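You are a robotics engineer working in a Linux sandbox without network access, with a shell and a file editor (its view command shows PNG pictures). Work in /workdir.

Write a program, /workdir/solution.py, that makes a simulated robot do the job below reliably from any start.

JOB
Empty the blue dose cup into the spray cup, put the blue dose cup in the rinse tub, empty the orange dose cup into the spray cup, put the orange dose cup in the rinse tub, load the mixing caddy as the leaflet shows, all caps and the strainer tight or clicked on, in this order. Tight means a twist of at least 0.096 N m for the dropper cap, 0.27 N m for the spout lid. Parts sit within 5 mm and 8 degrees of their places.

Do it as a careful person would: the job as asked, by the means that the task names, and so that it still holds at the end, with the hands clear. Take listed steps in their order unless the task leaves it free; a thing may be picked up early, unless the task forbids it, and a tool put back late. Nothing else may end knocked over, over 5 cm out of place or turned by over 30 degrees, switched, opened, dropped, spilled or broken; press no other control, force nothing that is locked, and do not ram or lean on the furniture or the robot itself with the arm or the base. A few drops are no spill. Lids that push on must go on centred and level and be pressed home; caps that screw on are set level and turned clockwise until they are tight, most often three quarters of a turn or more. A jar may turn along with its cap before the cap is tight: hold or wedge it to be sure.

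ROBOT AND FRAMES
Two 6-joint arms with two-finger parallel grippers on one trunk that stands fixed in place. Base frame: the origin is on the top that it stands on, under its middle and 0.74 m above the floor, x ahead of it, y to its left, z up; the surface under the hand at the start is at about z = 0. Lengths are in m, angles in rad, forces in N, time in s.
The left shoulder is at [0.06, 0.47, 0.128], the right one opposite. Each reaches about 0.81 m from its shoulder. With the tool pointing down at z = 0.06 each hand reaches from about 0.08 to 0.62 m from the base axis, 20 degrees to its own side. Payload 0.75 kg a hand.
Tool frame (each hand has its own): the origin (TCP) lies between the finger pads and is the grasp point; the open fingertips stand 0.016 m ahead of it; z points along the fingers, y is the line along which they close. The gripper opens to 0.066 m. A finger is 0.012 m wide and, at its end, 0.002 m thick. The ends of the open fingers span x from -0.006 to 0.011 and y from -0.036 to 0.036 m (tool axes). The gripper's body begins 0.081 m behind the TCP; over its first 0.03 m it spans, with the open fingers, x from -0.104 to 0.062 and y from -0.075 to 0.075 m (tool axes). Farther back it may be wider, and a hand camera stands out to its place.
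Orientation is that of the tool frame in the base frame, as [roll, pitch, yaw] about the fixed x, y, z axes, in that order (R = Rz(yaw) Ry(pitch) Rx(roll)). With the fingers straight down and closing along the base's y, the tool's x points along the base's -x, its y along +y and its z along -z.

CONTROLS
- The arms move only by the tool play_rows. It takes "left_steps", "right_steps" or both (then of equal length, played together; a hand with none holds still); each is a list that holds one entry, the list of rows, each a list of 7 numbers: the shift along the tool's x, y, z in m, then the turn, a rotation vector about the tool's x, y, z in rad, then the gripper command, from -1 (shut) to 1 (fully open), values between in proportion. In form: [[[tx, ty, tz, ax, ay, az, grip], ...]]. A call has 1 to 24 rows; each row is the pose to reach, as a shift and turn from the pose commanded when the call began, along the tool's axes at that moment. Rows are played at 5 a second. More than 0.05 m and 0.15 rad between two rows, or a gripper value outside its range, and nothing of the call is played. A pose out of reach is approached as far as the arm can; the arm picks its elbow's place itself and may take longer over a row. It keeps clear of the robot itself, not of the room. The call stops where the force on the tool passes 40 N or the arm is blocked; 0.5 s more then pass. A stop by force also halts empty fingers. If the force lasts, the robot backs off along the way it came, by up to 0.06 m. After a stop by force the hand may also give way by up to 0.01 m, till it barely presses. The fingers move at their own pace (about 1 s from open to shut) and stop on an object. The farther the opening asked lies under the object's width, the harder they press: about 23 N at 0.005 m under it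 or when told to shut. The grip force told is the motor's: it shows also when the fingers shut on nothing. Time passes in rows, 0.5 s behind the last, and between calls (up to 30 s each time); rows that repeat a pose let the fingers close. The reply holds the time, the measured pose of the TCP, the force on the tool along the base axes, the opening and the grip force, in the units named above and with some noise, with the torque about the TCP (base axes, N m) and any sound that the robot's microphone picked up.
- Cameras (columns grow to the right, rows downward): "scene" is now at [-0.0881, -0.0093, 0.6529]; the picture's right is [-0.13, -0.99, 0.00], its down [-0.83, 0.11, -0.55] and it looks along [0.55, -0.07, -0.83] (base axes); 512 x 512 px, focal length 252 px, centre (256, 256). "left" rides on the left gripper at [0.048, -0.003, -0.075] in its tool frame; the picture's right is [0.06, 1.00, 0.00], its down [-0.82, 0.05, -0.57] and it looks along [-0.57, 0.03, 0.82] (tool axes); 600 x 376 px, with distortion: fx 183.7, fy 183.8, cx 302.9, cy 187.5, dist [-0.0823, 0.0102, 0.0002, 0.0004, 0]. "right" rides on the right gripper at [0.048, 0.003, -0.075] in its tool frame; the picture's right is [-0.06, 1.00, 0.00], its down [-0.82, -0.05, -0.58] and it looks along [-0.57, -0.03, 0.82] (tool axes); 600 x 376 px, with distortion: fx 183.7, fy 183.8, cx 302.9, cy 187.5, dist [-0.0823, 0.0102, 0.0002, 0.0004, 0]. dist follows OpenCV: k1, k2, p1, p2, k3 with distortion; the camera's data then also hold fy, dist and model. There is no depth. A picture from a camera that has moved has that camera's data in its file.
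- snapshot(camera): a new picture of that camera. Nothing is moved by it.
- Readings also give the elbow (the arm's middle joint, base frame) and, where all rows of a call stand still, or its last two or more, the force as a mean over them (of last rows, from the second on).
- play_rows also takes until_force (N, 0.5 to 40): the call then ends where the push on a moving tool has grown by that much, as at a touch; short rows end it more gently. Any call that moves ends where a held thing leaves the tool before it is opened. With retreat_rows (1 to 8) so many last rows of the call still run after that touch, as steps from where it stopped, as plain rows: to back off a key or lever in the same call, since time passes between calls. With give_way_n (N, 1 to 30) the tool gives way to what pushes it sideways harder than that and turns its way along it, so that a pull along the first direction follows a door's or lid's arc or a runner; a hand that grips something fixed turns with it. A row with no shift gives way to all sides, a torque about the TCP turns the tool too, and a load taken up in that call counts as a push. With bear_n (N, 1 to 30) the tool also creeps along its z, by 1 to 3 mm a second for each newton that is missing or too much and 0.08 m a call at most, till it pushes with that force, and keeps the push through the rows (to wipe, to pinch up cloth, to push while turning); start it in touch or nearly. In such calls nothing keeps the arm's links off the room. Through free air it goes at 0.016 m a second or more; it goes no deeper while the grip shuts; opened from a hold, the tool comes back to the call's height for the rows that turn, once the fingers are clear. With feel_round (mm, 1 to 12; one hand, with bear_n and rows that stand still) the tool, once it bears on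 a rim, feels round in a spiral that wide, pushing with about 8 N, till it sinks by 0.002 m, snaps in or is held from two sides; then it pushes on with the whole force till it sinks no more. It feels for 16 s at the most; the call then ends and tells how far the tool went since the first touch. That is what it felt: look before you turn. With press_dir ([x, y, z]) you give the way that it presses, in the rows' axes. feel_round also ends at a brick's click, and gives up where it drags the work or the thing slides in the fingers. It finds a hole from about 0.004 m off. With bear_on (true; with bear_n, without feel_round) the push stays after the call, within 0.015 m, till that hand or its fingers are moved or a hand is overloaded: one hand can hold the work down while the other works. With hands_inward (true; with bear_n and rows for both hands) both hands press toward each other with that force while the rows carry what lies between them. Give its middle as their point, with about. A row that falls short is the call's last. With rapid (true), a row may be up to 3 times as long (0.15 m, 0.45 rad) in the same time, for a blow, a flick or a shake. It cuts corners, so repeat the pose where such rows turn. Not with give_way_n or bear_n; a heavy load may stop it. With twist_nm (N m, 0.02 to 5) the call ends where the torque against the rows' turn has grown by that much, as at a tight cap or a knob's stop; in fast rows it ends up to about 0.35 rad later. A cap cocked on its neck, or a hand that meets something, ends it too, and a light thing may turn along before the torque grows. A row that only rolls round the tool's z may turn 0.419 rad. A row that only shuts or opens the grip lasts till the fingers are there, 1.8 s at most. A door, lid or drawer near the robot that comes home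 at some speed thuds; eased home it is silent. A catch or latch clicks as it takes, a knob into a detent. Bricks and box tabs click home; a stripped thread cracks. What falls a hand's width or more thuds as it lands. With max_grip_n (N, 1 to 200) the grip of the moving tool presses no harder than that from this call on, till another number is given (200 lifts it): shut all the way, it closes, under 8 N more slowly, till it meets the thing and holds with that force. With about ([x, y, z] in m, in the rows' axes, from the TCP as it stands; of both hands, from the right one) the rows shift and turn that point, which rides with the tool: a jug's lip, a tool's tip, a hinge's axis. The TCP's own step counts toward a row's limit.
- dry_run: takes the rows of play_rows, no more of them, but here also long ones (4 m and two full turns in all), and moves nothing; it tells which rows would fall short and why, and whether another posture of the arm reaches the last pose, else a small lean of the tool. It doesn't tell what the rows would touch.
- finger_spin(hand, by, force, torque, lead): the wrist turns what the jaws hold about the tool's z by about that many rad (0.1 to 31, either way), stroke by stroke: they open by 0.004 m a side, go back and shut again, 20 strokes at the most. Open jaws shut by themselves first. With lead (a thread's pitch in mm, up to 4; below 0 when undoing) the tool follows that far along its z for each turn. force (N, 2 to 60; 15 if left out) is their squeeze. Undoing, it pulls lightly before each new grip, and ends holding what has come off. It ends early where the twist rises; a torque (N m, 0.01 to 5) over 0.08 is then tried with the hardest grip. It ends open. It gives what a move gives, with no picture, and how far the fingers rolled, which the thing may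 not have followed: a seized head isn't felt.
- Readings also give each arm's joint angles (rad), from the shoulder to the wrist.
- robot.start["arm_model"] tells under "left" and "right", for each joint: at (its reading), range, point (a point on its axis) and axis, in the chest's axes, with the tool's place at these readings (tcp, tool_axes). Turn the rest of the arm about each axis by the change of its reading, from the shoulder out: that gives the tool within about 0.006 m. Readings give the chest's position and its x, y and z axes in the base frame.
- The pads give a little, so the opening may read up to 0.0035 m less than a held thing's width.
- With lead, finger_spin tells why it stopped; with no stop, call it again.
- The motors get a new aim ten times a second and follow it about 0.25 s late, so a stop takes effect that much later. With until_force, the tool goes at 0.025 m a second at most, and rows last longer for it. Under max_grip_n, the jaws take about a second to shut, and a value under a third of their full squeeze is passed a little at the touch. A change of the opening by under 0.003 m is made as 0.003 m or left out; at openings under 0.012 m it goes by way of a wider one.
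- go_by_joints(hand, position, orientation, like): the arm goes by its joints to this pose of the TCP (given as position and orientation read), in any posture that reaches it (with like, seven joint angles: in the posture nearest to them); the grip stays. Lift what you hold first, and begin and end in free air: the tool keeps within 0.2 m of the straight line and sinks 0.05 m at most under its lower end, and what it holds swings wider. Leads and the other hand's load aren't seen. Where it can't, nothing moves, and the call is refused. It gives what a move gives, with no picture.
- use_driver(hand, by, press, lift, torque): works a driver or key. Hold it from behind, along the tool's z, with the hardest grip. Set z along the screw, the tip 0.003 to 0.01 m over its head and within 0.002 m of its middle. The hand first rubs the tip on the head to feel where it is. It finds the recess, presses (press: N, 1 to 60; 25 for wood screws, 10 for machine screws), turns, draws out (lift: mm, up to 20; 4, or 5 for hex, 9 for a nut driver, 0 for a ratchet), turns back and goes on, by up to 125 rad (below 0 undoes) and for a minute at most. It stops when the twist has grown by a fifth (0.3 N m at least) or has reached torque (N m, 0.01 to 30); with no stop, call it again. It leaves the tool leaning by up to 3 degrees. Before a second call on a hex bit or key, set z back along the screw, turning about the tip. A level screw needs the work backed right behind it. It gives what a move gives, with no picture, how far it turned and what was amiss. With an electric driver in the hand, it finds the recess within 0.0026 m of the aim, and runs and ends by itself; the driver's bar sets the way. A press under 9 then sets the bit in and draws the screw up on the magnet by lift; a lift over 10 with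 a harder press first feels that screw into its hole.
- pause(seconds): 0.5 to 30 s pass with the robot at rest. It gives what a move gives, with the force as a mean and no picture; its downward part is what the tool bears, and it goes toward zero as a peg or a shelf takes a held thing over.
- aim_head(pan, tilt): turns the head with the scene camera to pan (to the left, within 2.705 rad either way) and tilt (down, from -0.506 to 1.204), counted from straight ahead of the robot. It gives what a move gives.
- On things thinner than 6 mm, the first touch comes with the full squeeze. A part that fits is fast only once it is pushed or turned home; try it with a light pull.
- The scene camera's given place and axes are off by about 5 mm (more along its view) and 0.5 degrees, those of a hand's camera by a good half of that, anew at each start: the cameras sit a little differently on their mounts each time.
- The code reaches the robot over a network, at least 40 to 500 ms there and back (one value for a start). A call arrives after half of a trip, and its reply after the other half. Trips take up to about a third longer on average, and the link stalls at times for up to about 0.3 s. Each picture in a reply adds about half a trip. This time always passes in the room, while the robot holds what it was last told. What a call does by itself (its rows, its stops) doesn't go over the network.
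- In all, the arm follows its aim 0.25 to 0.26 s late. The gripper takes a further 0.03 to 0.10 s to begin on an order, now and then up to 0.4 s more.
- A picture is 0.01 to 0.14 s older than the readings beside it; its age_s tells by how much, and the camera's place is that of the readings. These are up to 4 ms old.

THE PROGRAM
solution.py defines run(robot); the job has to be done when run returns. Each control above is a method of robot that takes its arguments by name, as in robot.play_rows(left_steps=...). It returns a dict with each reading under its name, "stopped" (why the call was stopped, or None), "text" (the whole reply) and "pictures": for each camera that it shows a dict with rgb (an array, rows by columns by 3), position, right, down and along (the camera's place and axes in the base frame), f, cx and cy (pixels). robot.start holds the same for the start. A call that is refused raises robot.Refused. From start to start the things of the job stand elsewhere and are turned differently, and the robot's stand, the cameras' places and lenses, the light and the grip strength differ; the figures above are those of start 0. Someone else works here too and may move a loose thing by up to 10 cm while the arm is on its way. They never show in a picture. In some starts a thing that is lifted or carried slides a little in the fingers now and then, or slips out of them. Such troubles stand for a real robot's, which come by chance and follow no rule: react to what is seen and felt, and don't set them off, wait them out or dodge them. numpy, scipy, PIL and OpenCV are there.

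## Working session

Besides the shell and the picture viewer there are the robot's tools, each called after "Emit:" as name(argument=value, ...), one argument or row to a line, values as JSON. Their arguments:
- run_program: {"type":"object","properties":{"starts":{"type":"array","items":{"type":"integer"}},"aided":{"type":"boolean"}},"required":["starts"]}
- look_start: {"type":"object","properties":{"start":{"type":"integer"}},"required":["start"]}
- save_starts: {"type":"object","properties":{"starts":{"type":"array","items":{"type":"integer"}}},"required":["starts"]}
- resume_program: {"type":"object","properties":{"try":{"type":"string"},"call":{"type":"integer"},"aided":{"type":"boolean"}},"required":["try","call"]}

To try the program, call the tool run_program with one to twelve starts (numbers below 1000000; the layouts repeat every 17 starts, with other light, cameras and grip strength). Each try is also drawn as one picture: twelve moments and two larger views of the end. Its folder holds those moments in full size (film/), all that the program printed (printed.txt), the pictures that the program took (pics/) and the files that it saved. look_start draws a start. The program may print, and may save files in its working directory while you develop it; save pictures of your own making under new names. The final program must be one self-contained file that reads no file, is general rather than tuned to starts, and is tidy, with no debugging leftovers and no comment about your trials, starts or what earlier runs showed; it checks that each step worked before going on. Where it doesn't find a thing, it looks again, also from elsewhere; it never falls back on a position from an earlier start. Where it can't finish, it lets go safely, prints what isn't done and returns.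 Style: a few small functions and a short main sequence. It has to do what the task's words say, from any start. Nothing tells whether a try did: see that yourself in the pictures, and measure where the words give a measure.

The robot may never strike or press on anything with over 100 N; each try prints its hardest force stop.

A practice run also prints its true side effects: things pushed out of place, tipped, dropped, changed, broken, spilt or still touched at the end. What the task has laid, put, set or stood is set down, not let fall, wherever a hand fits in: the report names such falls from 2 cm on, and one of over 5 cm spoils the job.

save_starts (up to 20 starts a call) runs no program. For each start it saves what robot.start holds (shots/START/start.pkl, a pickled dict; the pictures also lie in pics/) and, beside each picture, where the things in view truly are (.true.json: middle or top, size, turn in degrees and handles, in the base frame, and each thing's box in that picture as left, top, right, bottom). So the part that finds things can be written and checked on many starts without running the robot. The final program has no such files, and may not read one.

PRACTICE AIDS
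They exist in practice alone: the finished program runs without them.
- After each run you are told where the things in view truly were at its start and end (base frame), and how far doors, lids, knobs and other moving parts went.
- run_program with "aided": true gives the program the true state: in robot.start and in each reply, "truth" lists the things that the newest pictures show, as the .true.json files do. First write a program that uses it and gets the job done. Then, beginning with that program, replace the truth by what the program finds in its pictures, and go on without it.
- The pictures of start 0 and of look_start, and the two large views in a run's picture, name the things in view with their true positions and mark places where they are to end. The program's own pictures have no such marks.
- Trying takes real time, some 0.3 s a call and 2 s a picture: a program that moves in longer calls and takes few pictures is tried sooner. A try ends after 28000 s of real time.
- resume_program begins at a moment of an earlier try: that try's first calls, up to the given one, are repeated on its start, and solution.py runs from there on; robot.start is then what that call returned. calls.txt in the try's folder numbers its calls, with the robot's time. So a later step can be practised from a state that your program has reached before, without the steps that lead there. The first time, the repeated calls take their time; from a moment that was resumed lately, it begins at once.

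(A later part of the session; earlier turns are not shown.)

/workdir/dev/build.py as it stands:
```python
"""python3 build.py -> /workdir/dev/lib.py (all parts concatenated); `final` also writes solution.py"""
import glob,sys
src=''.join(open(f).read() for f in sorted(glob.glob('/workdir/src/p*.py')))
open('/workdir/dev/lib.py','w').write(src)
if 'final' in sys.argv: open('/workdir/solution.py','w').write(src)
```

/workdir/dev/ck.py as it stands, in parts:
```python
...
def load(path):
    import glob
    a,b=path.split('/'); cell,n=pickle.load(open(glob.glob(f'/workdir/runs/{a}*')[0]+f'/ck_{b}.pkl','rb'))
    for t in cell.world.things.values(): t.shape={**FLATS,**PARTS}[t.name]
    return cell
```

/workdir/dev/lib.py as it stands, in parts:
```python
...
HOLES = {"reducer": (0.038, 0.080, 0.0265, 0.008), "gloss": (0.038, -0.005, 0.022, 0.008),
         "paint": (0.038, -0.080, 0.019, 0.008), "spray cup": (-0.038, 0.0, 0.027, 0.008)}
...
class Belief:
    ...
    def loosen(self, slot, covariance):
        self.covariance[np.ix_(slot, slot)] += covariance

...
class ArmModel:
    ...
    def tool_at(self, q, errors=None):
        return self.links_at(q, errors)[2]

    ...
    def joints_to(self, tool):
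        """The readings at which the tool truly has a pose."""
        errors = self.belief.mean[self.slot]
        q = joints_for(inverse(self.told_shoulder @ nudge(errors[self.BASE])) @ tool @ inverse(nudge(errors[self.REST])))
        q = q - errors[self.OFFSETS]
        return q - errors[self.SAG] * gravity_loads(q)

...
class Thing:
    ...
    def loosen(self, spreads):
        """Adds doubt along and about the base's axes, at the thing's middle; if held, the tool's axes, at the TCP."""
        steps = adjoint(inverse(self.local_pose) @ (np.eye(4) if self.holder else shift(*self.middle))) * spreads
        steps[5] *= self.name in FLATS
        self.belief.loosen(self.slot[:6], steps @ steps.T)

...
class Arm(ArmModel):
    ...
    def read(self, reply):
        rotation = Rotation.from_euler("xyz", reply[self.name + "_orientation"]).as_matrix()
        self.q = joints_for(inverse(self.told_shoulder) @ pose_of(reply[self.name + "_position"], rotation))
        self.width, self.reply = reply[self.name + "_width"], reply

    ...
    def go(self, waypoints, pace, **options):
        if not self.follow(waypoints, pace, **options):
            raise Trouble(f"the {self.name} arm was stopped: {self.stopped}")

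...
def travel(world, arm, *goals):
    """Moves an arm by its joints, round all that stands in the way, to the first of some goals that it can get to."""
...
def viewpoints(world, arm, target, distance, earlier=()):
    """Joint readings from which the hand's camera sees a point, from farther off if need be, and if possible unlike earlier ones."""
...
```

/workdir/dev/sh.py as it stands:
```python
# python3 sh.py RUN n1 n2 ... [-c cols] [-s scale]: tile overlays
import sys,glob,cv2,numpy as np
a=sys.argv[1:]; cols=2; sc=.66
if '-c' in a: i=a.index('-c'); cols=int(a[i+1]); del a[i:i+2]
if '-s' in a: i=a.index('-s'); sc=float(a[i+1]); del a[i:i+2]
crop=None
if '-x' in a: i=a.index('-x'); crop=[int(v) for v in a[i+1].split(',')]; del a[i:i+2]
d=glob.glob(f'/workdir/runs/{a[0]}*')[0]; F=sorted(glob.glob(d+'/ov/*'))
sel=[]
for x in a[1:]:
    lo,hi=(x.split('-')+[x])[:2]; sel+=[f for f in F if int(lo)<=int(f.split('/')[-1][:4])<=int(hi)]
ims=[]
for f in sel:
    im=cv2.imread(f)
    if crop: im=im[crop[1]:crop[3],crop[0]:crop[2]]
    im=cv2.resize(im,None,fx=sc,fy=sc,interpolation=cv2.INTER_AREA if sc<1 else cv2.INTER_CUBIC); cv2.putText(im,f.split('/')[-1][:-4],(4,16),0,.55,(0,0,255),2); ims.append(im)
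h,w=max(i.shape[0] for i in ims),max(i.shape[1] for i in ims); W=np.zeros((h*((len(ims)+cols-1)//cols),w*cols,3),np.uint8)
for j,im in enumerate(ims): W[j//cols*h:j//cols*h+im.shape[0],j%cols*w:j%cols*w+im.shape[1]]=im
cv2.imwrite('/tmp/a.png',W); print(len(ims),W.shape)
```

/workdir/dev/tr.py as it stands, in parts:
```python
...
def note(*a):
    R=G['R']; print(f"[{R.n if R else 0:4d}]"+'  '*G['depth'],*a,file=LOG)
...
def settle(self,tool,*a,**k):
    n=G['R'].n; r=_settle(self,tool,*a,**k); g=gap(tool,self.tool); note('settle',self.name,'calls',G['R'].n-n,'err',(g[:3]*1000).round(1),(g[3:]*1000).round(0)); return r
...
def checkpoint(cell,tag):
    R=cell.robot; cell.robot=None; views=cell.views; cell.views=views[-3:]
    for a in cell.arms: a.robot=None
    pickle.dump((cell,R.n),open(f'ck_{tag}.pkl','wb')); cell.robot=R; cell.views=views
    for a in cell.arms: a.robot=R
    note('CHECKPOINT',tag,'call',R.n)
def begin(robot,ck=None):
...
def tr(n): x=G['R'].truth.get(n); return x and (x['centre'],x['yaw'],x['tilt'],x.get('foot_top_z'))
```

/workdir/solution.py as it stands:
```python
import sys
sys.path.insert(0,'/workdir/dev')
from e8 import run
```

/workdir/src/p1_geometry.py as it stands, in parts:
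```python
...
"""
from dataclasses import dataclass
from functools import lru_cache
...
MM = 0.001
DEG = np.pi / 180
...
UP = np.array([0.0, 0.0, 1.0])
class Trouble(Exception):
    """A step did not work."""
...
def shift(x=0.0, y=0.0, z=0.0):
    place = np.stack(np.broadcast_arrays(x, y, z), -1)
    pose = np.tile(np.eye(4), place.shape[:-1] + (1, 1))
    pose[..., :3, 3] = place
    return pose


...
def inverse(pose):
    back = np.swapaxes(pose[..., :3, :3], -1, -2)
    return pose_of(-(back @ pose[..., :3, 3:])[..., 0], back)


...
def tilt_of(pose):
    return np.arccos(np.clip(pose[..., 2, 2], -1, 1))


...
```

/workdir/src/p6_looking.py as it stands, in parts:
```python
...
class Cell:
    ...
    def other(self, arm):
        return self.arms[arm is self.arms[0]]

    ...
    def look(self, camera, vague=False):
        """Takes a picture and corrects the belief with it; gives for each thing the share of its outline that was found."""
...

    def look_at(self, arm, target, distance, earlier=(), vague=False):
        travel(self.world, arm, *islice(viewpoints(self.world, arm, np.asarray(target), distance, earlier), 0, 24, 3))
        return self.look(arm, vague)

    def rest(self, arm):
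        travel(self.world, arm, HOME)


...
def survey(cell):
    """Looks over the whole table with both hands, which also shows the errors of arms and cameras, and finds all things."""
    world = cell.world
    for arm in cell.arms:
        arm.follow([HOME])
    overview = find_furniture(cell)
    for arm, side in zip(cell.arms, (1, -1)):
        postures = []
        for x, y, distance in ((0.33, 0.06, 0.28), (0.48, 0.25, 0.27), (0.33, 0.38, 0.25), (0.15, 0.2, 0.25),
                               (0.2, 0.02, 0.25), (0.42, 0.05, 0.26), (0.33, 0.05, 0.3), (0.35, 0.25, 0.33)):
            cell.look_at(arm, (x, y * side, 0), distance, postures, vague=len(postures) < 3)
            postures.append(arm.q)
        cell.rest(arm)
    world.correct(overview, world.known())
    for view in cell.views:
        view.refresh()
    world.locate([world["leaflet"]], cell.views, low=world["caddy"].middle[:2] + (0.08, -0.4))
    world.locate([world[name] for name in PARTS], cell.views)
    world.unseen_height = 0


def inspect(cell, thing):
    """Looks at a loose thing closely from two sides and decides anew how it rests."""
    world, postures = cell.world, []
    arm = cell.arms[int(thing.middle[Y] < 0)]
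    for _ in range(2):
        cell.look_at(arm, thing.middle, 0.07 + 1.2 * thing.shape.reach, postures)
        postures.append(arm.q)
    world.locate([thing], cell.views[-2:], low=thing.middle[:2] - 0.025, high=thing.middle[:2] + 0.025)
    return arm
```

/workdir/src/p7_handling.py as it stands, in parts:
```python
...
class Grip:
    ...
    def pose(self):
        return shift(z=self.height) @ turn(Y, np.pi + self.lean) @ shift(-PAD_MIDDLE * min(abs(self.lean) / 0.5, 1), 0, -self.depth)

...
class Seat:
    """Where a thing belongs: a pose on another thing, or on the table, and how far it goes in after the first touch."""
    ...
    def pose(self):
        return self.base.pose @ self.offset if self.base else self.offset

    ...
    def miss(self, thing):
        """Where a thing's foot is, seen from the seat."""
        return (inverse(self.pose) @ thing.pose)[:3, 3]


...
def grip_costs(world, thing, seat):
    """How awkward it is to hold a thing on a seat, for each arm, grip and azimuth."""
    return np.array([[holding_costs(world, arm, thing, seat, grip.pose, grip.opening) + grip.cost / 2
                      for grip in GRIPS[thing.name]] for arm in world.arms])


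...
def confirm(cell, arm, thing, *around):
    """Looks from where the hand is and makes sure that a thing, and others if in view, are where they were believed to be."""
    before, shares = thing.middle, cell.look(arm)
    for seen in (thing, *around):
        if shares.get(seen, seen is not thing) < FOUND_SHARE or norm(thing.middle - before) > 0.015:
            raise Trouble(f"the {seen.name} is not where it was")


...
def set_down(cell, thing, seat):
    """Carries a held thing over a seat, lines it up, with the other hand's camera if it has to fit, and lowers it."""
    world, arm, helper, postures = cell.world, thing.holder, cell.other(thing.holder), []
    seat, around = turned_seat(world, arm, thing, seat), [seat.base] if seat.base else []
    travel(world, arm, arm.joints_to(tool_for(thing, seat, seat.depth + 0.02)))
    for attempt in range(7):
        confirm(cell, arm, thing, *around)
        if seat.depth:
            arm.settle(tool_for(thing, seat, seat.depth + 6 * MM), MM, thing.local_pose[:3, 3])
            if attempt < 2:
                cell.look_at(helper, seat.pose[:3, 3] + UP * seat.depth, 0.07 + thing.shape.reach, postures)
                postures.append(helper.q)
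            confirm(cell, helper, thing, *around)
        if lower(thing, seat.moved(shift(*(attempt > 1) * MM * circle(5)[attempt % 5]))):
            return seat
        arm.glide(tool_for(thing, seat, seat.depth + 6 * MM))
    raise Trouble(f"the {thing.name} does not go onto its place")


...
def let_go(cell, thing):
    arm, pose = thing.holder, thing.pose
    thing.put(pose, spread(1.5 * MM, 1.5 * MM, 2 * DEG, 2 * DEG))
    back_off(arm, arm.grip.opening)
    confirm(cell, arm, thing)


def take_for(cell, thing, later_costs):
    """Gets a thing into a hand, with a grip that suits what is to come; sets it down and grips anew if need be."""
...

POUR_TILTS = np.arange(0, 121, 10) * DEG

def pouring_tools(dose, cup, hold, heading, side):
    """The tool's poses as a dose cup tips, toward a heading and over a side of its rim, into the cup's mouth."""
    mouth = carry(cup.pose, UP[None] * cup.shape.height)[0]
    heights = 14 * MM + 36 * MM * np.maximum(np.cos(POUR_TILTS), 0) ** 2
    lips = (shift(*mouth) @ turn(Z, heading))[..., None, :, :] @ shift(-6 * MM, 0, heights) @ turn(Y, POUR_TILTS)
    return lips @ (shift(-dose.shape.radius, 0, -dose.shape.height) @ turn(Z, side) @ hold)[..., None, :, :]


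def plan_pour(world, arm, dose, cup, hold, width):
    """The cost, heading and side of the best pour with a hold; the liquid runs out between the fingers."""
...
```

```bash
cd /workdir/runs/020_start0; cat out.txt | sed -n 14,100p | sed "s/'name': //g; s/'size[^]]*\], //g; s/'box[^]]*\]//g; s/'foot_top[^]]*\]//g" | cut -c1-300
```

```text
[  57] pour 1.6899111781116771 0.7853981633974483 -4.366213927625264
[  62] look left dtool [-0.9  3.  -0.3] rinse:46 bluse:67 orase:95(1.1,0.0)
[  62] level -0.0005569632964129226 (array([-2.7, -2. , -1.1]), 'tilt', 1, np.float64(0.3)) (array([-2.9, -2.7,  0.5]), 'tilt', 11, np.float64(9.8))
[  65] settle left calls 3 err [ 0.2  0.1 -0.2] [-5. -0.  2.]
[  67] look left dtool [-1.4 -0.7 -0.4] bluse:67
[  67] tilt 20.133530100307954 [-2. -1. -3. -2. -2.  1.] level -0.0005013152343499099 {'blue dose cup', 'centre': [0.459, 0.016, 0.116], 'yaw': 129.0, 'tilt': 22, } {'spray cup', 'centre': [0.48, 0.043, 0.045], 'yaw': 119.0, 'tilt': 11, }
[  69] look left dtool [-0.9 -0.5 -0.3] bluse:71
[  69] tilt 40.235024985844355 [ 0. -2. -2.  2. -7.  3.] level -0.0004650267402480568 {'blue dose cup', 'centre': [0.459, 0.016, 0.114], 'yaw': 130.0, 'tilt': 42, } {'spray cup', 'centre': [0.48, 0.043, 0.045], 'yaw': 119.0, 'tilt': 11, }
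[  71] look left dtool [-1.2 -0.4  0.1] leaea:27 bluse:88(0.7,1.2)
[  71] tilt 61.233381295957905 [ -2.  -4.   0.  10. -30.   1.] level -0.00037093898842485056 {'blue dose cup', 'centre': [0.457, 0.015, 0.109], 'yaw': 131.0, 'tilt': 62, } {'spray cup', 'centre': [0.48, 0.043, 0.045], 'yaw': 119.0, 'tilt': 11, }
[  73] look left dtool [-0.7 -0.6  0.2] leaea:12 spray:45 bluse:81
[  73] tilt 81.71566994170007 [ -2.  -1.   1.   5. -40.   8.] level -0.0004234987066003758 {'blue dose cup', 'centre': [0.46, 0.015, 0.112], 'yaw': 132.0, 'tilt': 81, } {'spray cup', 'centre': [0.48, 0.043, 0.045], 'yaw': 119.0, 'tilt': 11, }
[  75] look left dtool [-0.4 -0.8  0.2] leaea:0 spray:43 bluse:81
[  75] tilt 102.18968366306619 [ -1.  -2.  -1.   7. -47.   0.] level -0.0004953739976585669 {'blue dose cup', 'centre': [0.465, 0.021, 0.12], 'yaw': 134.0, 'tilt': 101, } {'spray cup', 'centre': [0.48, 0.043, 0.045], 'yaw': 119.0, 'tilt': 11, }
[  77] look left dtool [-0.2 -1.3  0.3] leaea:0 bluse:79 cadc:29 bluue:0
[  77] tilt 122.60215608612366 [  3.  -2.  -0.  -0. -53.   2.] level -0.000536575489230386 {'blue dose cup', 'centre': [0.473, 0.026, 0.122], 'yaw': 137.0, 'tilt': 122, } {'spray cup', 'centre': [0.48, 0.043, 0.045], 'yaw': 119.0, 'tilt': 11, }
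[  79] look scene  bluse:93 spout:78(1.1,0.1)
[  80] look left dtool [-0.6 -0.2  0.3] leaea:0 bluse:81 cadc:26 bluue:0
[  83] look left dtool [-1.9  0.1 -1.2] rinse:50 bluse:94
[  83] CHECKPOINT pouredb call 83
[  83] set_down  blue dose cup seat(rinse tub,[0.359 0.366 0.004])
[  87]   look left dtool [ 0.1 -0.9  0.6] bluse:98
[  88]   settle left calls 1 err [ 0.6 -0.  -1. ] [-3. -4. -2.]
[  89] let_go  blue dose cup
[  91]   fingers left (0.05075) -> 0.0511 0.1 moved [-0.1 -0.1 -0.3]
[  93]   look left dtool [-0.1 -1.2  0.3] bluse:97(2.7,0.5)
[  93] (array([-2.7, -5.1,  0.2]), 'tilt', 0, np.float64(0.4))
[  93] take_for  orange dose cup function
[  93]   pick  orange dose cup Hold
[  96]     look left dtool [ 1.5 -0.1 -1.5] leaea:46(5.6,0.0)
[  97]     settle left calls 1 err [-0.4 -0.2 -1.6] [-1.  2.  8.]
[  98]     look left dtool [ 0.4 -0.9 -0.1] leaea:28(1.3,0.0)
[ 104]     settle left calls 6 err [-2.5  3.2 -1.3] [-10.  -2.   5.]
[ 105]     fingers left (0,7) -> 0.0317 6.4 moved [ 0.3 -0.5  0.3]
[ 107]     look left dtool [-0.2 -1.1  0. ] leaea:30 orase:82(2.1,0.3)
[ 107] [[-0.1065  0.5602 -0.8215  0.0286]
 [ 0.9838  0.1789 -0.0055  0.0002]
 [ 0.1439 -0.8088 -0.5702  0.0259]
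 [ 0.      0.      0.      1.    ]] ([0.568, 0.284, 0.04], -127.0, 3, [0.016, 0.064])
[ 107] CHECKPOINT heldo call 107
[ 107] pour 0.9536759925427584 0.7853981633974483 0.867291828030403
[ 112] look left dtool [ 1.  -1.9  0.5] leaea:29 spray:59 orase:84
[ 112] level -0.0005721648854255342 (array([-4.8, -4.1,  1.3]), 'tilt', 3, np.float64(1.3)) (array([-3.2, -3. ,  0.4]), 'tilt', 11, np.float64(10.5))
[ 113] settle left calls 1 err [ 1.1 -1.3  1.1] [-4.  4.  3.]
[ 115] look left dtool [ 0.9  0.1 -0.2] orase:93
[ 115] tilt 20.179929742168934 [ 2.  1. -0. -0.  2. -3.] level -0.0005619755099480699 {'orange dose cup', 'centre': [0.459, 0.015, 0.117], 'yaw': -28.0, 'tilt': 18, } {'spray cup', 'centre': [0.48, 0.043, 0.045], 'yaw': 119.0, 'tilt': 11, }
[ 117] look left dtool [ 0.7  0.6 -0.9] orase:85
[ 117] tilt 39.851331554481334 [  2.   1.   1.  -3.  -8. -12.] level -0.0005706262057770805 {'orange dose cup', 'centre': [0.457, 0.013, 0.114], 'yaw': -30.0, 'tilt': 37, } {'spray cup', 'centre': [0.48, 0.043, 0.045], 'yaw': 119.0, 'tilt': 11, }
[ 119] look left dtool [ 0.7  0.3 -0.2] orase:73
[ 119] tilt 59.66448577903692 [ -1.   1.  -1.   2. -11.  -6.] level -0.0005905129496010689 {'orange dose cup', 'centre': [0.46, 0.015, 0.114], 'yaw': -34.0, 'tilt': 57, } {'spray cup', 'centre': [0.48, 0.043, 0.045], 'yaw': 119.0, 'tilt': 11, }
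[ 121] look left dtool [1.  1.2 0.5] orase:79
[ 121] tilt 79.22323619386114 [  0.   2.   1.  -3. -20. -11.] level -0.0006031235868227304 {'orange dose cup', 'centre': [0.461, 0.017, 0.113], 'yaw': -39.0, 'tilt': 77, } {'spray cup', 'centre': [0.48, 0.043, 0.045], 'yaw': 119.0, 'tilt': 11, }
[ 123] look left dtool [ 0.4  0.5 -0.3] spray:44 orase:63 black:48
[ 123] tilt 98.95461798152252 [  1.  -1.  -2.  -0. -19.   5.] level -0.0006016908624493763 {'orange dose cup', 'centre': [0.467, 0.021, 0.123], 'yaw': -45.0, 'tilt': 97, } {'spray cup', 'centre': [0.48, 0.043, 0.045], 'yaw': 119.0, 'tilt': 11, }
[ 125] look left dtool [-0.1  0.1 -0. ] leaea:68(2.0,0.0) spray:52 orase:70
[ 125] tilt 119.2130233348073 [ -2.  -0.  -2.   3. -18.  -3.] level -0.0006152892754318426 {'orange dose cup', 'centre': [0.475, 0.028, 0.124], 'yaw': -51.0, 'tilt': 117, } {'spray cup', 'centre': [0.48, 0.043, 0.045], 'yaw': 119.0, 'tilt': 11, }
[ 127] look scene  orase:86
[ 128] look left dtool [0.1 0.3 0.2] spray:49 orase:76
[ 131] look left dtool [ 1.8  0.6 -0.4] leaea:31 spray:50 orase:76
[ 131] CHECKPOINT pouredo call 131
[ 131] set_down  orange dose cup seat(rinse tub,[0.292 0.343 0.004])
[ 134]   look left dtool [ 0.4  2.1 -1.7] orase:79
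[ 135]   settle left calls 1 err [ 1.3 -0.4 -0.3] [ 4.  0. -1.]
[ 136] let_go  orange dose cup
[ 138]   fingers left (0.05075) -> 0.0506 0.0 moved [-0.1  0.7 -0.2]
[ 140]   look left dtool [ 0.7  0.9 -0.8] rinse:55 orase:91(1.7,0.1)
[ 140] (array([-2.3, -6.3, -0.2]), 'tilt', 0, np.float64(0.2))
[ 141] CHECKPOINT end call 141
```

```bash
cd /workdir/dev; python3 sh.py 020 62 69-83 98 107 112 121 131 -c 3 -s .45; python3 - <<'E'
from dv import *
log=pickle.load(open('../runs/020_start0/log.pkl','rb'))
for i,(n,k,r) in enumerate(log):
    if 96<=i+45<=106: print(i+45,n,r.get('clock'),r.get('left_position'),r.get('left_joint angles'),r.get('left_contact_force'),np.array(k['left_steps'][0])[[0,-2,-1],:6].round(4).tolist() if n=='play_rows' else '')
E
```

```text
14 (2305, 1620, 3)
96 snapshot None None None None 
97 play_rows 222.3 [0.5623, 0.3037, 0.0452] [0.009, 0.672, 0.0, 1.482, 1.084, 1.157, -2.018] [8.4, -1.7, -0.5] [[0.0074, -0.0028, 0.0188, 0.0133, -0.0039, -0.0204], [0.0022, 0.0, 0.0368, 0.0056, -0.0071, -0.0095], [-0.0031, -0.0012, 0.0303, 0.0007, -0.0043, -0.0013]]
98 snapshot None None None None 
99 play_rows 224.5 [0.564, 0.2869, 0.0314] [0.042, 0.707, 0.0, 1.473, 1.112, 1.124, -2.018] [-1.9, 0.4, -2.3] [[0.0053, 0.0004, 0.0134, 0.0051, -0.0037, -0.0097], [0.0051, 0.0009, 0.028, 0.0054, -0.0056, -0.0162], [-0.0006, -0.0, 0.021, 0.0002, -0.0031, -0.0035]]
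100 play_rows 226.0 [0.5645, 0.287, 0.0339] [0.042, 0.702, 0.0, 1.47, 1.105, 1.126, -2.019] [3.8, 0.3, -0.6] [[-0.0141, 0.0045, -0.0065, -0.0174, 0.0016, 0.0337], [-0.0141, 0.0045, -0.0065, -0.0174, 0.0016, 0.0337], [-0.0008, 0.0001, 0.0001, -0.0003, 0.0009, 0.0014]]
101 play_rows 227.4 [0.564, 0.286, 0.0306] [0.045, 0.709, 0.0, 1.47, 1.108, 1.124, -2.016] [-2.4, -0.5, -1.6] [[0.008, -0.0031, 0.0091, 0.015, -0.0024, -0.0212], [0.008, -0.0031, 0.0091, 0.015, -0.0024, -0.0212], [0.0001, -0.0001, 0.0008, 0.0002, -0.0018, -0.0027]]
102 play_rows 228.8 [0.5652, 0.2854, 0.0343] [0.045, 0.703, 0.0, 1.47, 1.115, 1.124, -2.018] [2.9, 0.0, -0.7] [[-0.0115, 0.0026, -0.0069, -0.0161, -0.0092, 0.0169], [-0.0115, 0.0026, -0.0069, -0.0161, -0.0092, 0.0169], [-0.0009, 0.0002, -0.0005, -0.0013, -0.001, 0.0011]]
103 play_rows 230.3 [0.5624, 0.2857, 0.0319] [0.045, 0.703, 0.0, 1.475, 1.105, 1.127, -2.016] [-8.1, 0.1, -0.3] [[0.0044, -0.0033, 0.0014, 0.0064, 0.0085, -0.0069], [0.0044, -0.0033, 0.0014, 0.0064, 0.0085, -0.0069], [0.0003, -0.0001, 0.0001, 0.0007, 0.0012, 0.0004]]
104 play_rows 231.9 [0.5676, 0.2858, 0.0355] [0.045, 0.703, 0.0, 1.464, 1.114, 1.119, -2.016] [8.5, -0.7, -1.2] [[-0.0024, 0.0061, -0.0034, -0.0188, -0.0048, 0.0065], [-0.0024, 0.0061, -0.0034, -0.0188, -0.0048, 0.0065], [-0.0006, 0.0008, -0.0001, -0.0035, -0.0019, -0.0006]]
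105 play_rows 234.7 [0.5671, 0.2857, 0.0351] [0.045, 0.702, 0.0, 1.466, 1.114, 1.119, -2.014] [9.4, 0.0, -0.7] [[0.0, 0.0, 0.0, 0.0, 0.0, 0.0], [0.0, 0.0, 0.0, 0.0, 0.0, 0.0], [0.0, 0.0, 0.0, 0.0, 0.0, 0.0]]
106 play_rows 236.3 [0.5664, 0.2859, 0.0543] [0.045, 0.665, 0.0, 1.461, 1.093, 1.14, -1.965] [1.6, 0.1, -0.9] [[-0.0215, 0.0048, -0.014, -0.0191, -0.0052, 0.0255], [-0.0296, 0.0045, -0.0198, -0.0191, -0.0049, 0.0254], [-0.0176, 0.0012, -0.0121, -0.0048, -0.0009, 0.0001]]
```

View /tmp/a.png

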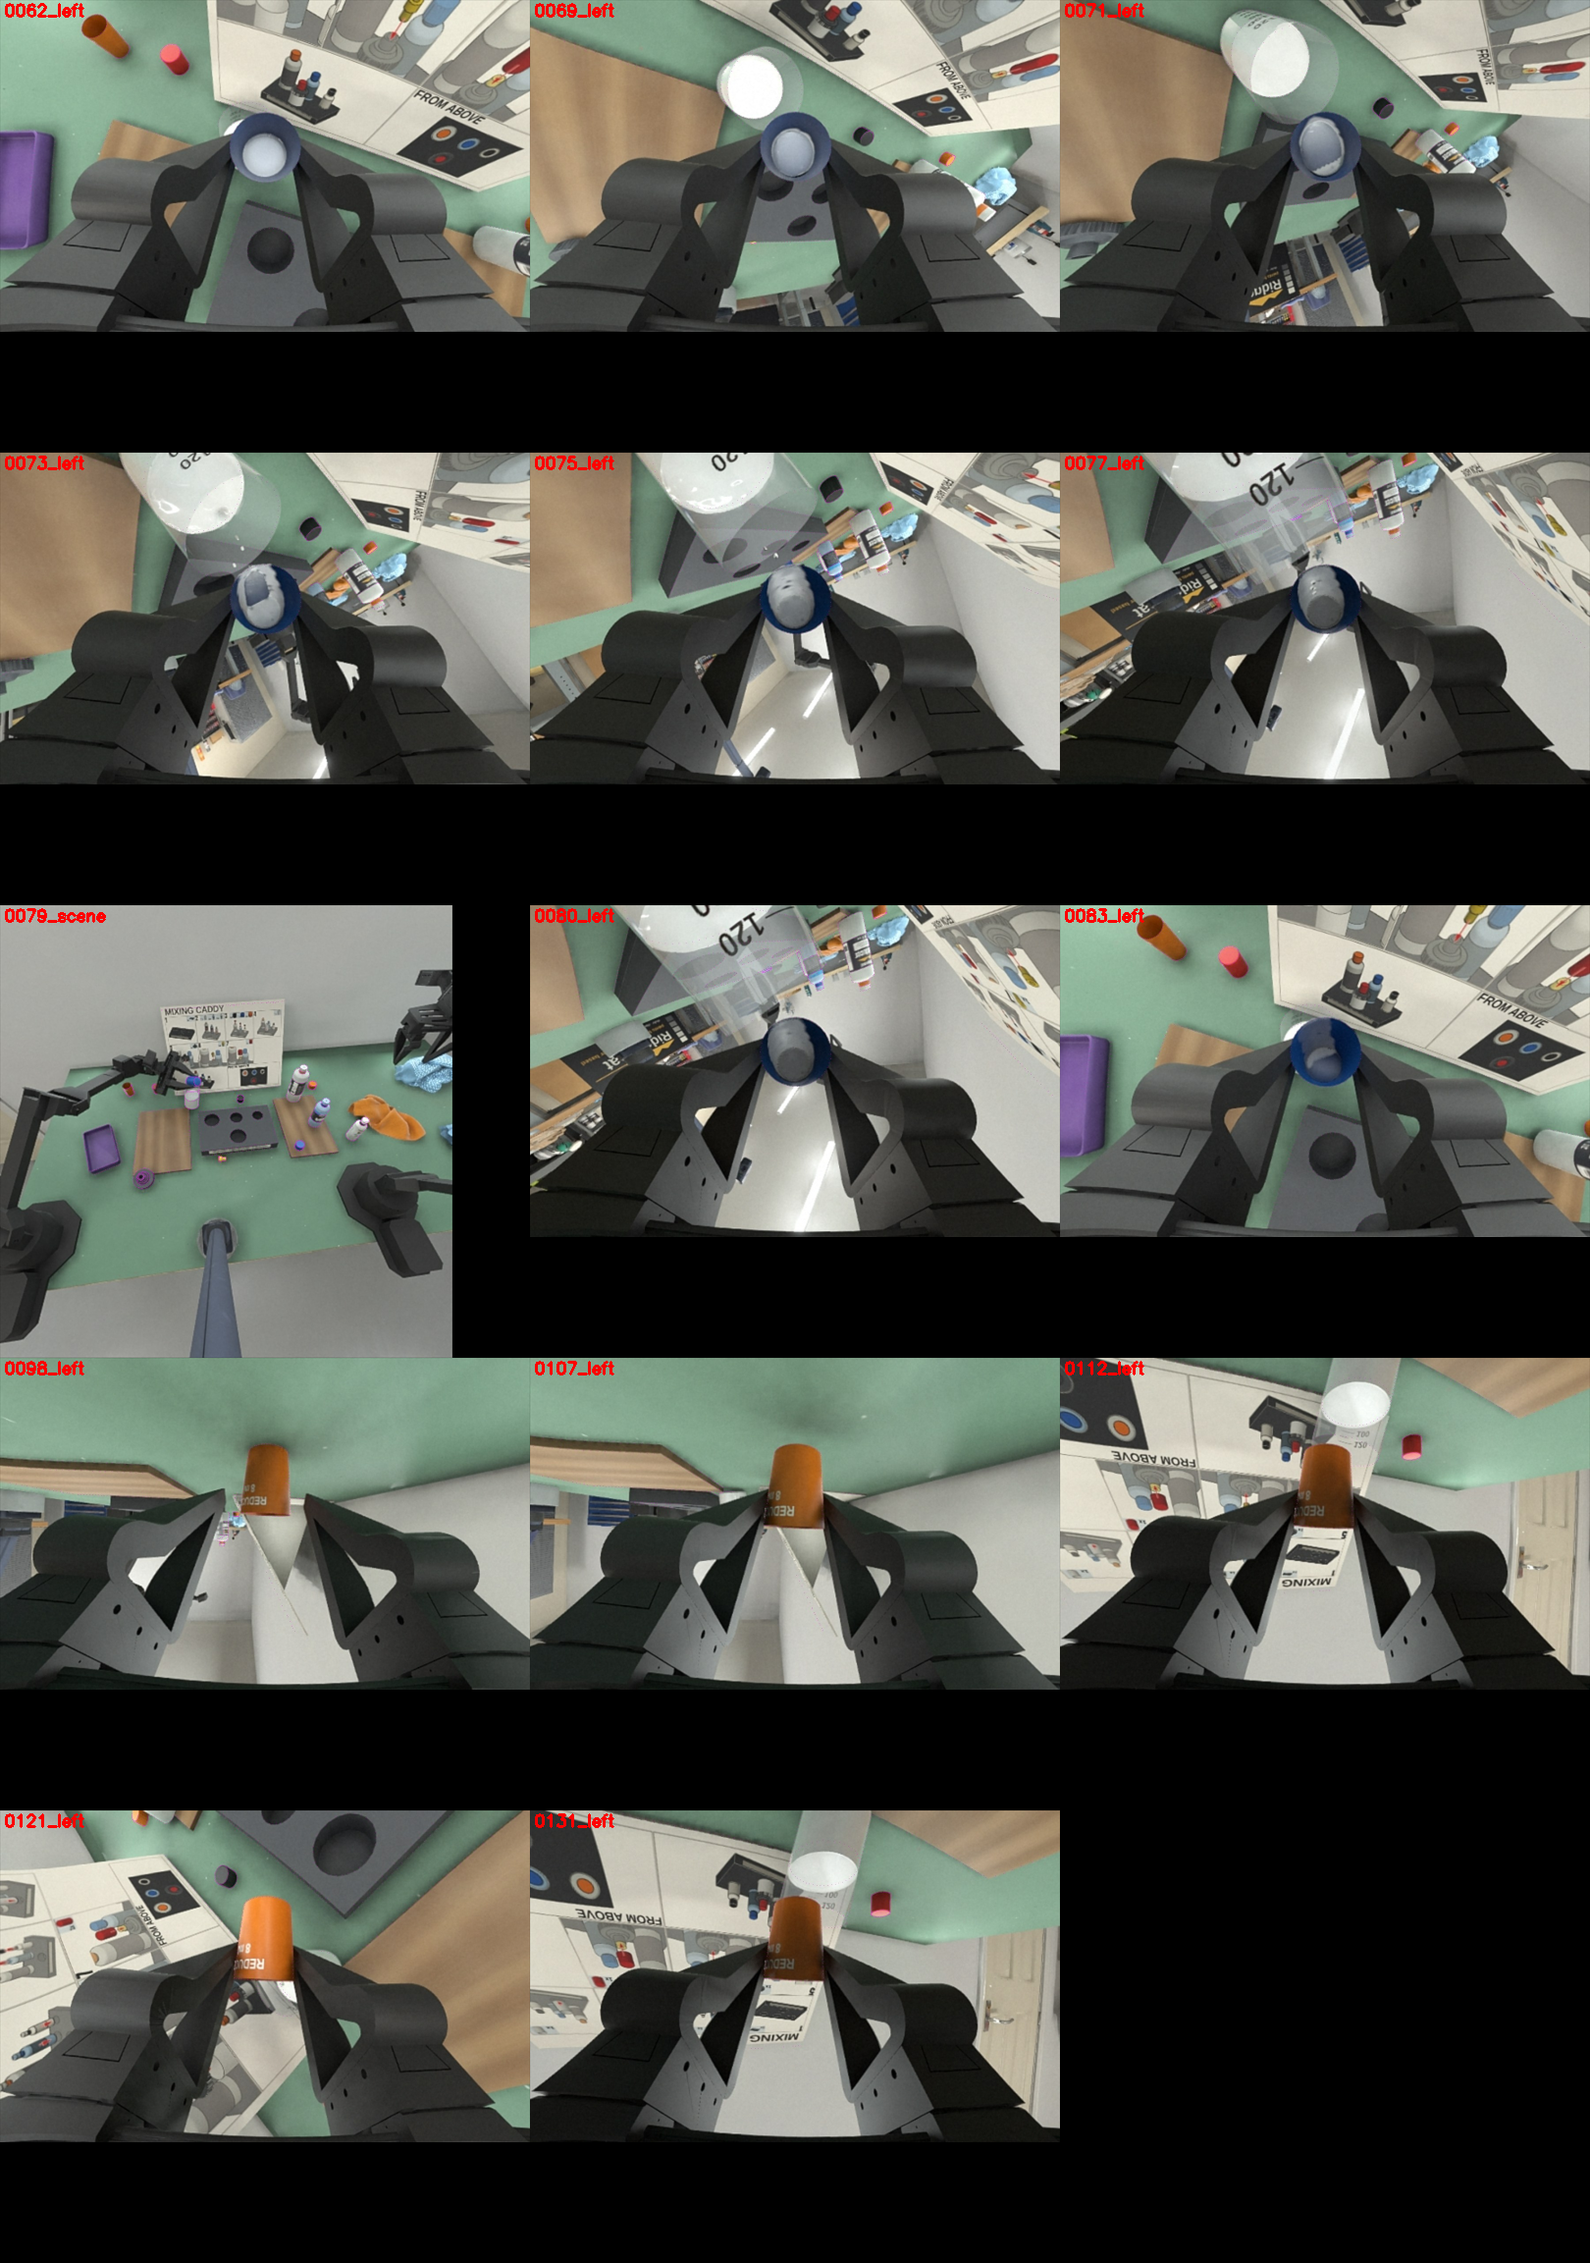

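```bash
cd /workdir/dev; python3 sh.py 020 62 73-77 80 83 87 93 -c 4 -s 1.6 -x 480,200,720,440; cp /tmp/a.png /tmp/b.png; python3 sh.py 020 112 131 140 -c 3 -s 1.2 -x 440,0,880,400; python3 -c "
import cv2,numpy as np
a,b=cv2.imread('/tmp/b.png'),cv2.imread('/tmp/a.png'); w=max(a.shape[1],b.shape[1]); p=lambda x:np.pad(x,((0,0),(0,w-x.shape[1]),(0,0))); cv2.imwrite('/tmp/a.png',np.vstack([p(a),p(b)]))"
```

```text
8 (768, 1536, 3)
3 (480, 1584, 3)
```

View /tmp/a.png

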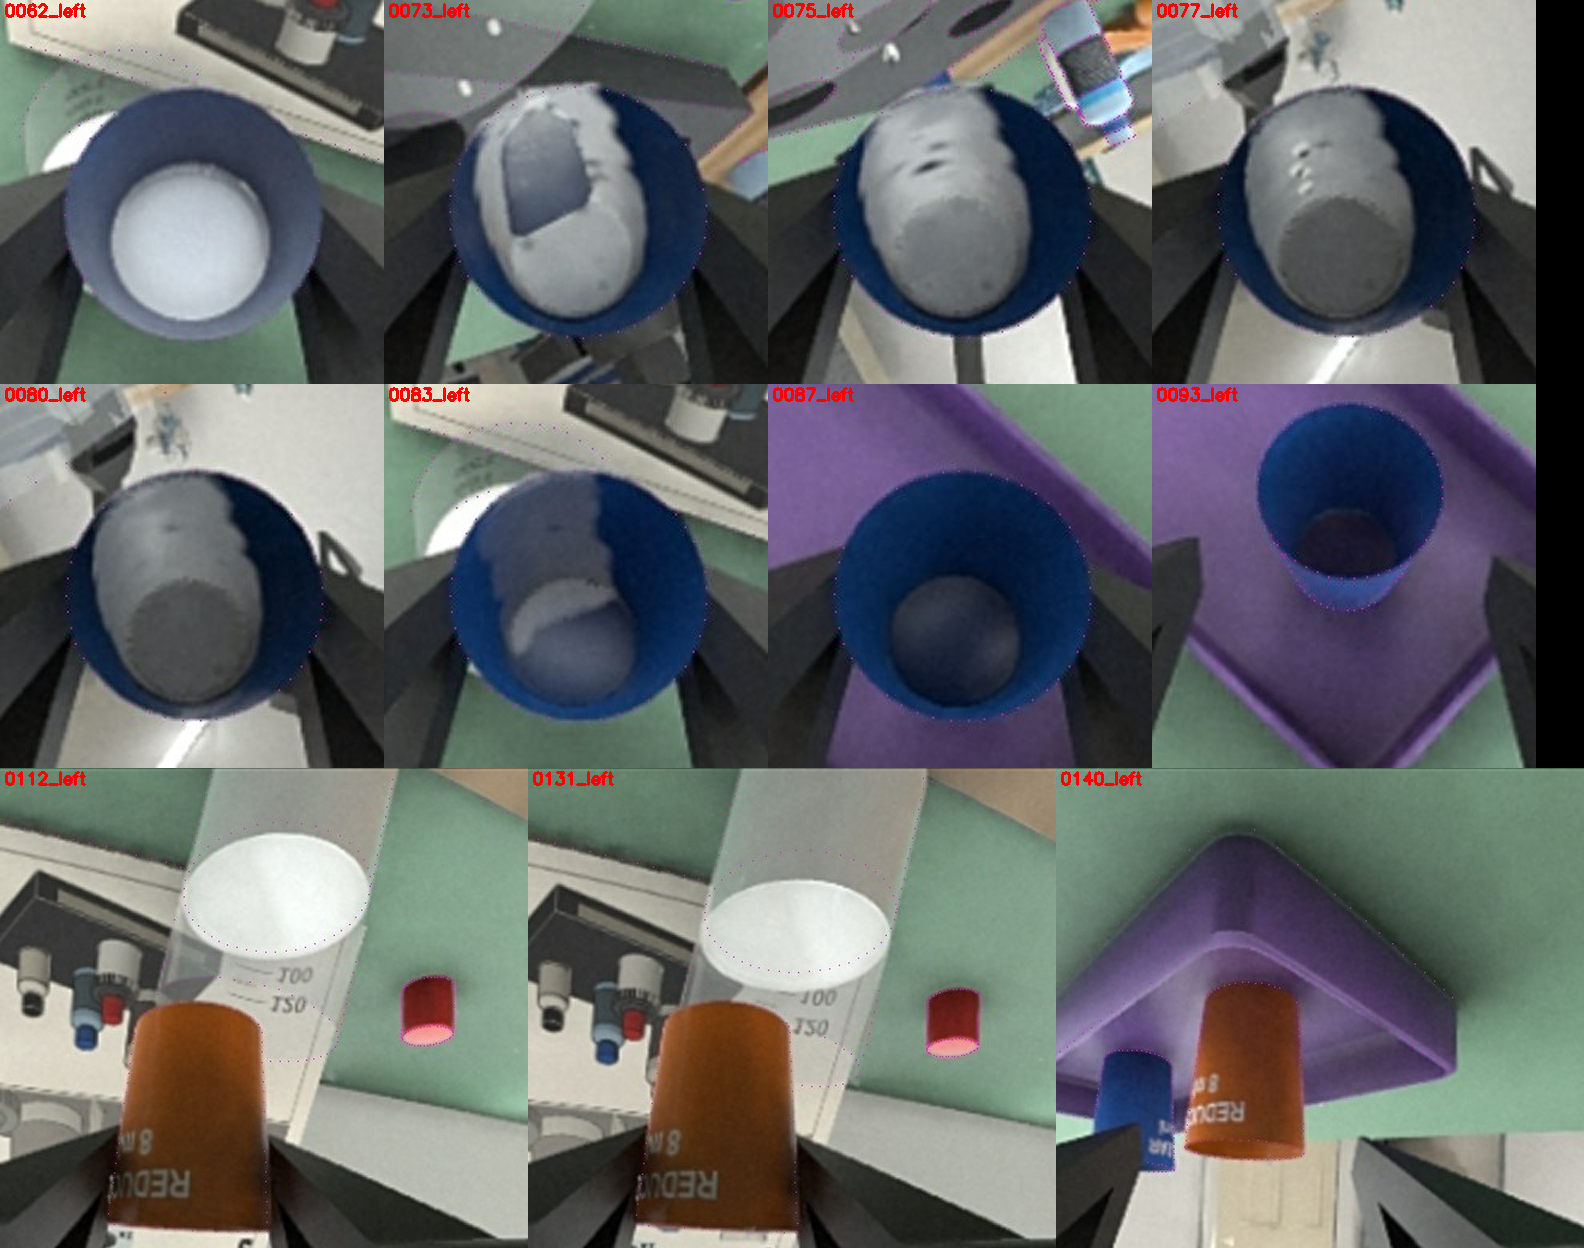

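```bash
cd /workdir; python3 - <<'E'
s=open('src/p7_handling.py').read()
s=s.replace("POUR_TILTS = np.arange(0, 121, 10) * DEG","POUR_TILTS = np.arange(0, 126, 12.5) * DEG")
s=s.replace('''            if attempt < 2:
                cell.look_at(helper, seat.pose[:3, 3] + UP * seat.depth, 0.07 + thing.shape.reach, postures)
                postures.append(helper.q)
            confirm(cell, helper, thing, *around)
''','''            if attempt < 2:
                with suppress(Trouble):
                    cell.aim(helper, seat.pose[:3, 3] + UP * seat.depth, 0.07 + thing.shape.reach, postures)
                    postures.append(helper.q)
            confirm(cell, helper if postures else arm, thing, *around)
''')
s+='''

def pour(cell, dose, cup):
    """Tips a held dose cup over the cup, looking while it is still too upright to run, and lets it drain."""
    world, arm = cell.world, dose.holder
    cost, *way = plan_pour(world, arm, dose, cup, inverse(dose.local_pose), arm.width)
    if not np.isfinite(cost):
        raise Trouble(f"the {dose.name} cannot be tipped over the {cup.name}")

    def path():
        return arm.joints_to(pouring_tools(dose, cup, inverse(dose.local_pose), *way))

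    travel(world, arm, arm.joints_to(shift(z=0.012) @ arm.tool_at(path()[0])))
    confirm(cell, arm, dose, cup)
    arm.go(path()[:4], 0.015)
    confirm(cell, arm, dose, cup)
    arm.settle(arm.tool_at(path()[3]), 2 * MM)
    arm.go(path()[4:], 0.008)
    cell.robot.pause(seconds=5)
    world.belief.loosen(cup.slot[6:], (4 * MM) ** 2)
    confirm(cell, arm, dose)
    tilt = tilt_of(dose.pose)
    arm.go(path()[::-1], 0.02)
    if tilt < 105 * DEG:
        raise Trouble(f"the {dose.name} did not tip far enough")
'''
open('src/p7_handling.py','w').write(s)
s=open('src/p6_looking.py').read()
a=s.index('    def look_at'); b=s.index('    def rest')
s=s[:a]+'''    def aim(self, arm, target, distance, earlier=()):
        """Points a hand's camera at a place."""
        travel(self.world, arm, *islice(viewpoints(self.world, arm, np.asarray(target), distance, earlier), 0, 24, 3))

'''+s[b:]
s=s.replace('''            cell.look_at(arm, (x, y * side, 0), distance, postures, vague=len(postures) < 3)
''','''            cell.aim(arm, (x, y * side, 0), distance, postures)
            cell.look(arm, vague=len(postures) < 3)
''').replace('''        cell.look_at(arm, thing.middle, 0.07 + 1.2 * thing.shape.reach, postures)
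''','''        cell.aim(arm, thing.middle, 0.07 + 1.2 * thing.shape.reach, postures)
        cell.look(arm)
''')
open('src/p6_looking.py','w').write(s)
s=open('src/p1_geometry.py').read()
s=s.replace("from dataclasses","from contextlib import suppress\nfrom dataclasses")
open('src/p1_geometry.py','w').write(s)
E
cd dev; python3 build.py; cat > e9.py <<'E'
from tr import *
def hole(w,n):
    x,y,r,f=HOLES[n]; return Seat(w['caddy'],shift(x,y,f),.032-f)
def move(cell,t,seat):
    w=cell.world
    take_for(cell,t,lambda:grip_costs(w,t,seat).min(-1)); arm=t.holder
    set_down(cell,t,seat); note('miss',seat.miss(t)*1000,tr(t.name)); let_go(cell,t); note('miss',seat.miss(t)*1000,tr(t.name),tr(seat.base.name))
    cell.rest(cell.other(arm)); cell.rest(arm)
@guarded
def run(robot):
    cell=begin(robot,'020_start0/ck_end.pkl'); w=cell.world
    w.belief.loosen(w['spray cup'].slot[6:],.005**2)
    for n in('reducer','gloss','paint'):
        move(cell,w[n],hole(w,n)); checkpoint(cell,n)
    move(cell,w['orange cap'],Seat(w['reducer'],shift(z=.148-.005),.005)); checkpoint(cell,'cap')
E
sed -i 's/from e[0-9]* import/from e9 import/' ../solution.py
```

```text
(no output)
```

Emit:
resume_program(
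  try="020_start0",
  call=141,
  aided=true,
)

```text
start 0: the program ran to its end; ended at 604 s after 155 calls; force stops 0; side effects: none; picture: runs/021_start0/film.png
truly, at the start (base frame, m): blue dose cup middle [0.354, 0.075, 0.03], turned -21.0 degrees; spray cup middle [0.48, 0.043, 0.045], turned 119.0 degrees; rinse tub inside top [0.322, 0.349, 0.004], turned -71.0 degrees; orange dose cup middle [0.566, 0.284, 0.022], turned -128.0 degrees; mixing caddy middle [0.336, -0.1, 0.016], turned -90.0 degrees; reducer dropper middle [0.458, -0.338, 0.082], turned 135.0 degrees; gloss dropper middle [0.333, -0.378, 0.067], turned -90.0 degrees; paint dropper middle [0.266, -0.489, 0.049], turned -98.0 degrees; dropper cap middle [0.509, -0.433, 0.01], turned 20.0 degrees; dropper cap middle [0.245, -0.295, 0.018], turned 90.0 degrees; dropper cap middle [0.475, -0.137, 0.01], turned -108.0 degrees; spout lid middle [0.194, 0.203, 0.022], turned -176.0 degrees; paint strainer middle [0.234, -0.04, 0.007], turned -22.0 degrees; dust cap middle [0.565, 0.18, 0.014], turned -24.0 degrees; cup board middle [0.336, 0.15, 0.004], turned -90.0 degrees; polishing cloth middle [0.338, -0.624, 0.017], its own corners [[0.346, -0.633, 0.001], [0.391, -0.539, 0.001], [0.364, -0.552, 0.034], [0.264, -0.756, 0.001]], 26% lying open
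truly, at the end (base frame, m): blue dose cup middle [0.355, 0.359, 0.026], turned -98.0 degrees; spray cup middle [0.48, 0.042, 0.045], turned 119.0 degrees; rinse tub inside top [0.322, 0.349, 0.004], turned -71.0 degrees; orange dose cup middle [0.288, 0.336, 0.026], turned 16.0 degrees; mixing caddy middle [0.336, -0.1, 0.016], turned -90.0 degrees; reducer dropper middle [0.375, -0.019, 0.082], turned -176.0 degrees; gloss dropper middle [0.373, -0.106, 0.067], turned -56.0 degrees; paint dropper middle [0.375, -0.181, 0.057], turned -34.0 degrees; dropper cap middle [0.375, -0.019, 0.155], turned 61.0 degrees; dropper cap middle [0.245, -0.295, 0.018], turned 90.0 degrees; dropper cap middle [0.475, -0.137, 0.01], turned -108.0 degrees; spout lid middle [0.194, 0.203, 0.022], turned -176.0 degrees; paint strainer middle [0.234, -0.04, 0.007], turned -22.0 degrees; dust cap middle [0.565, 0.18, 0.014], turned -24.0 degrees; rinse tub middle [0.322, 0.349, 0.011], turned -71.0 degrees; bottle board middle [0.336, -0.34, 0.004], turned -90.0 degrees
real 204 cpu 17 calls 296
```

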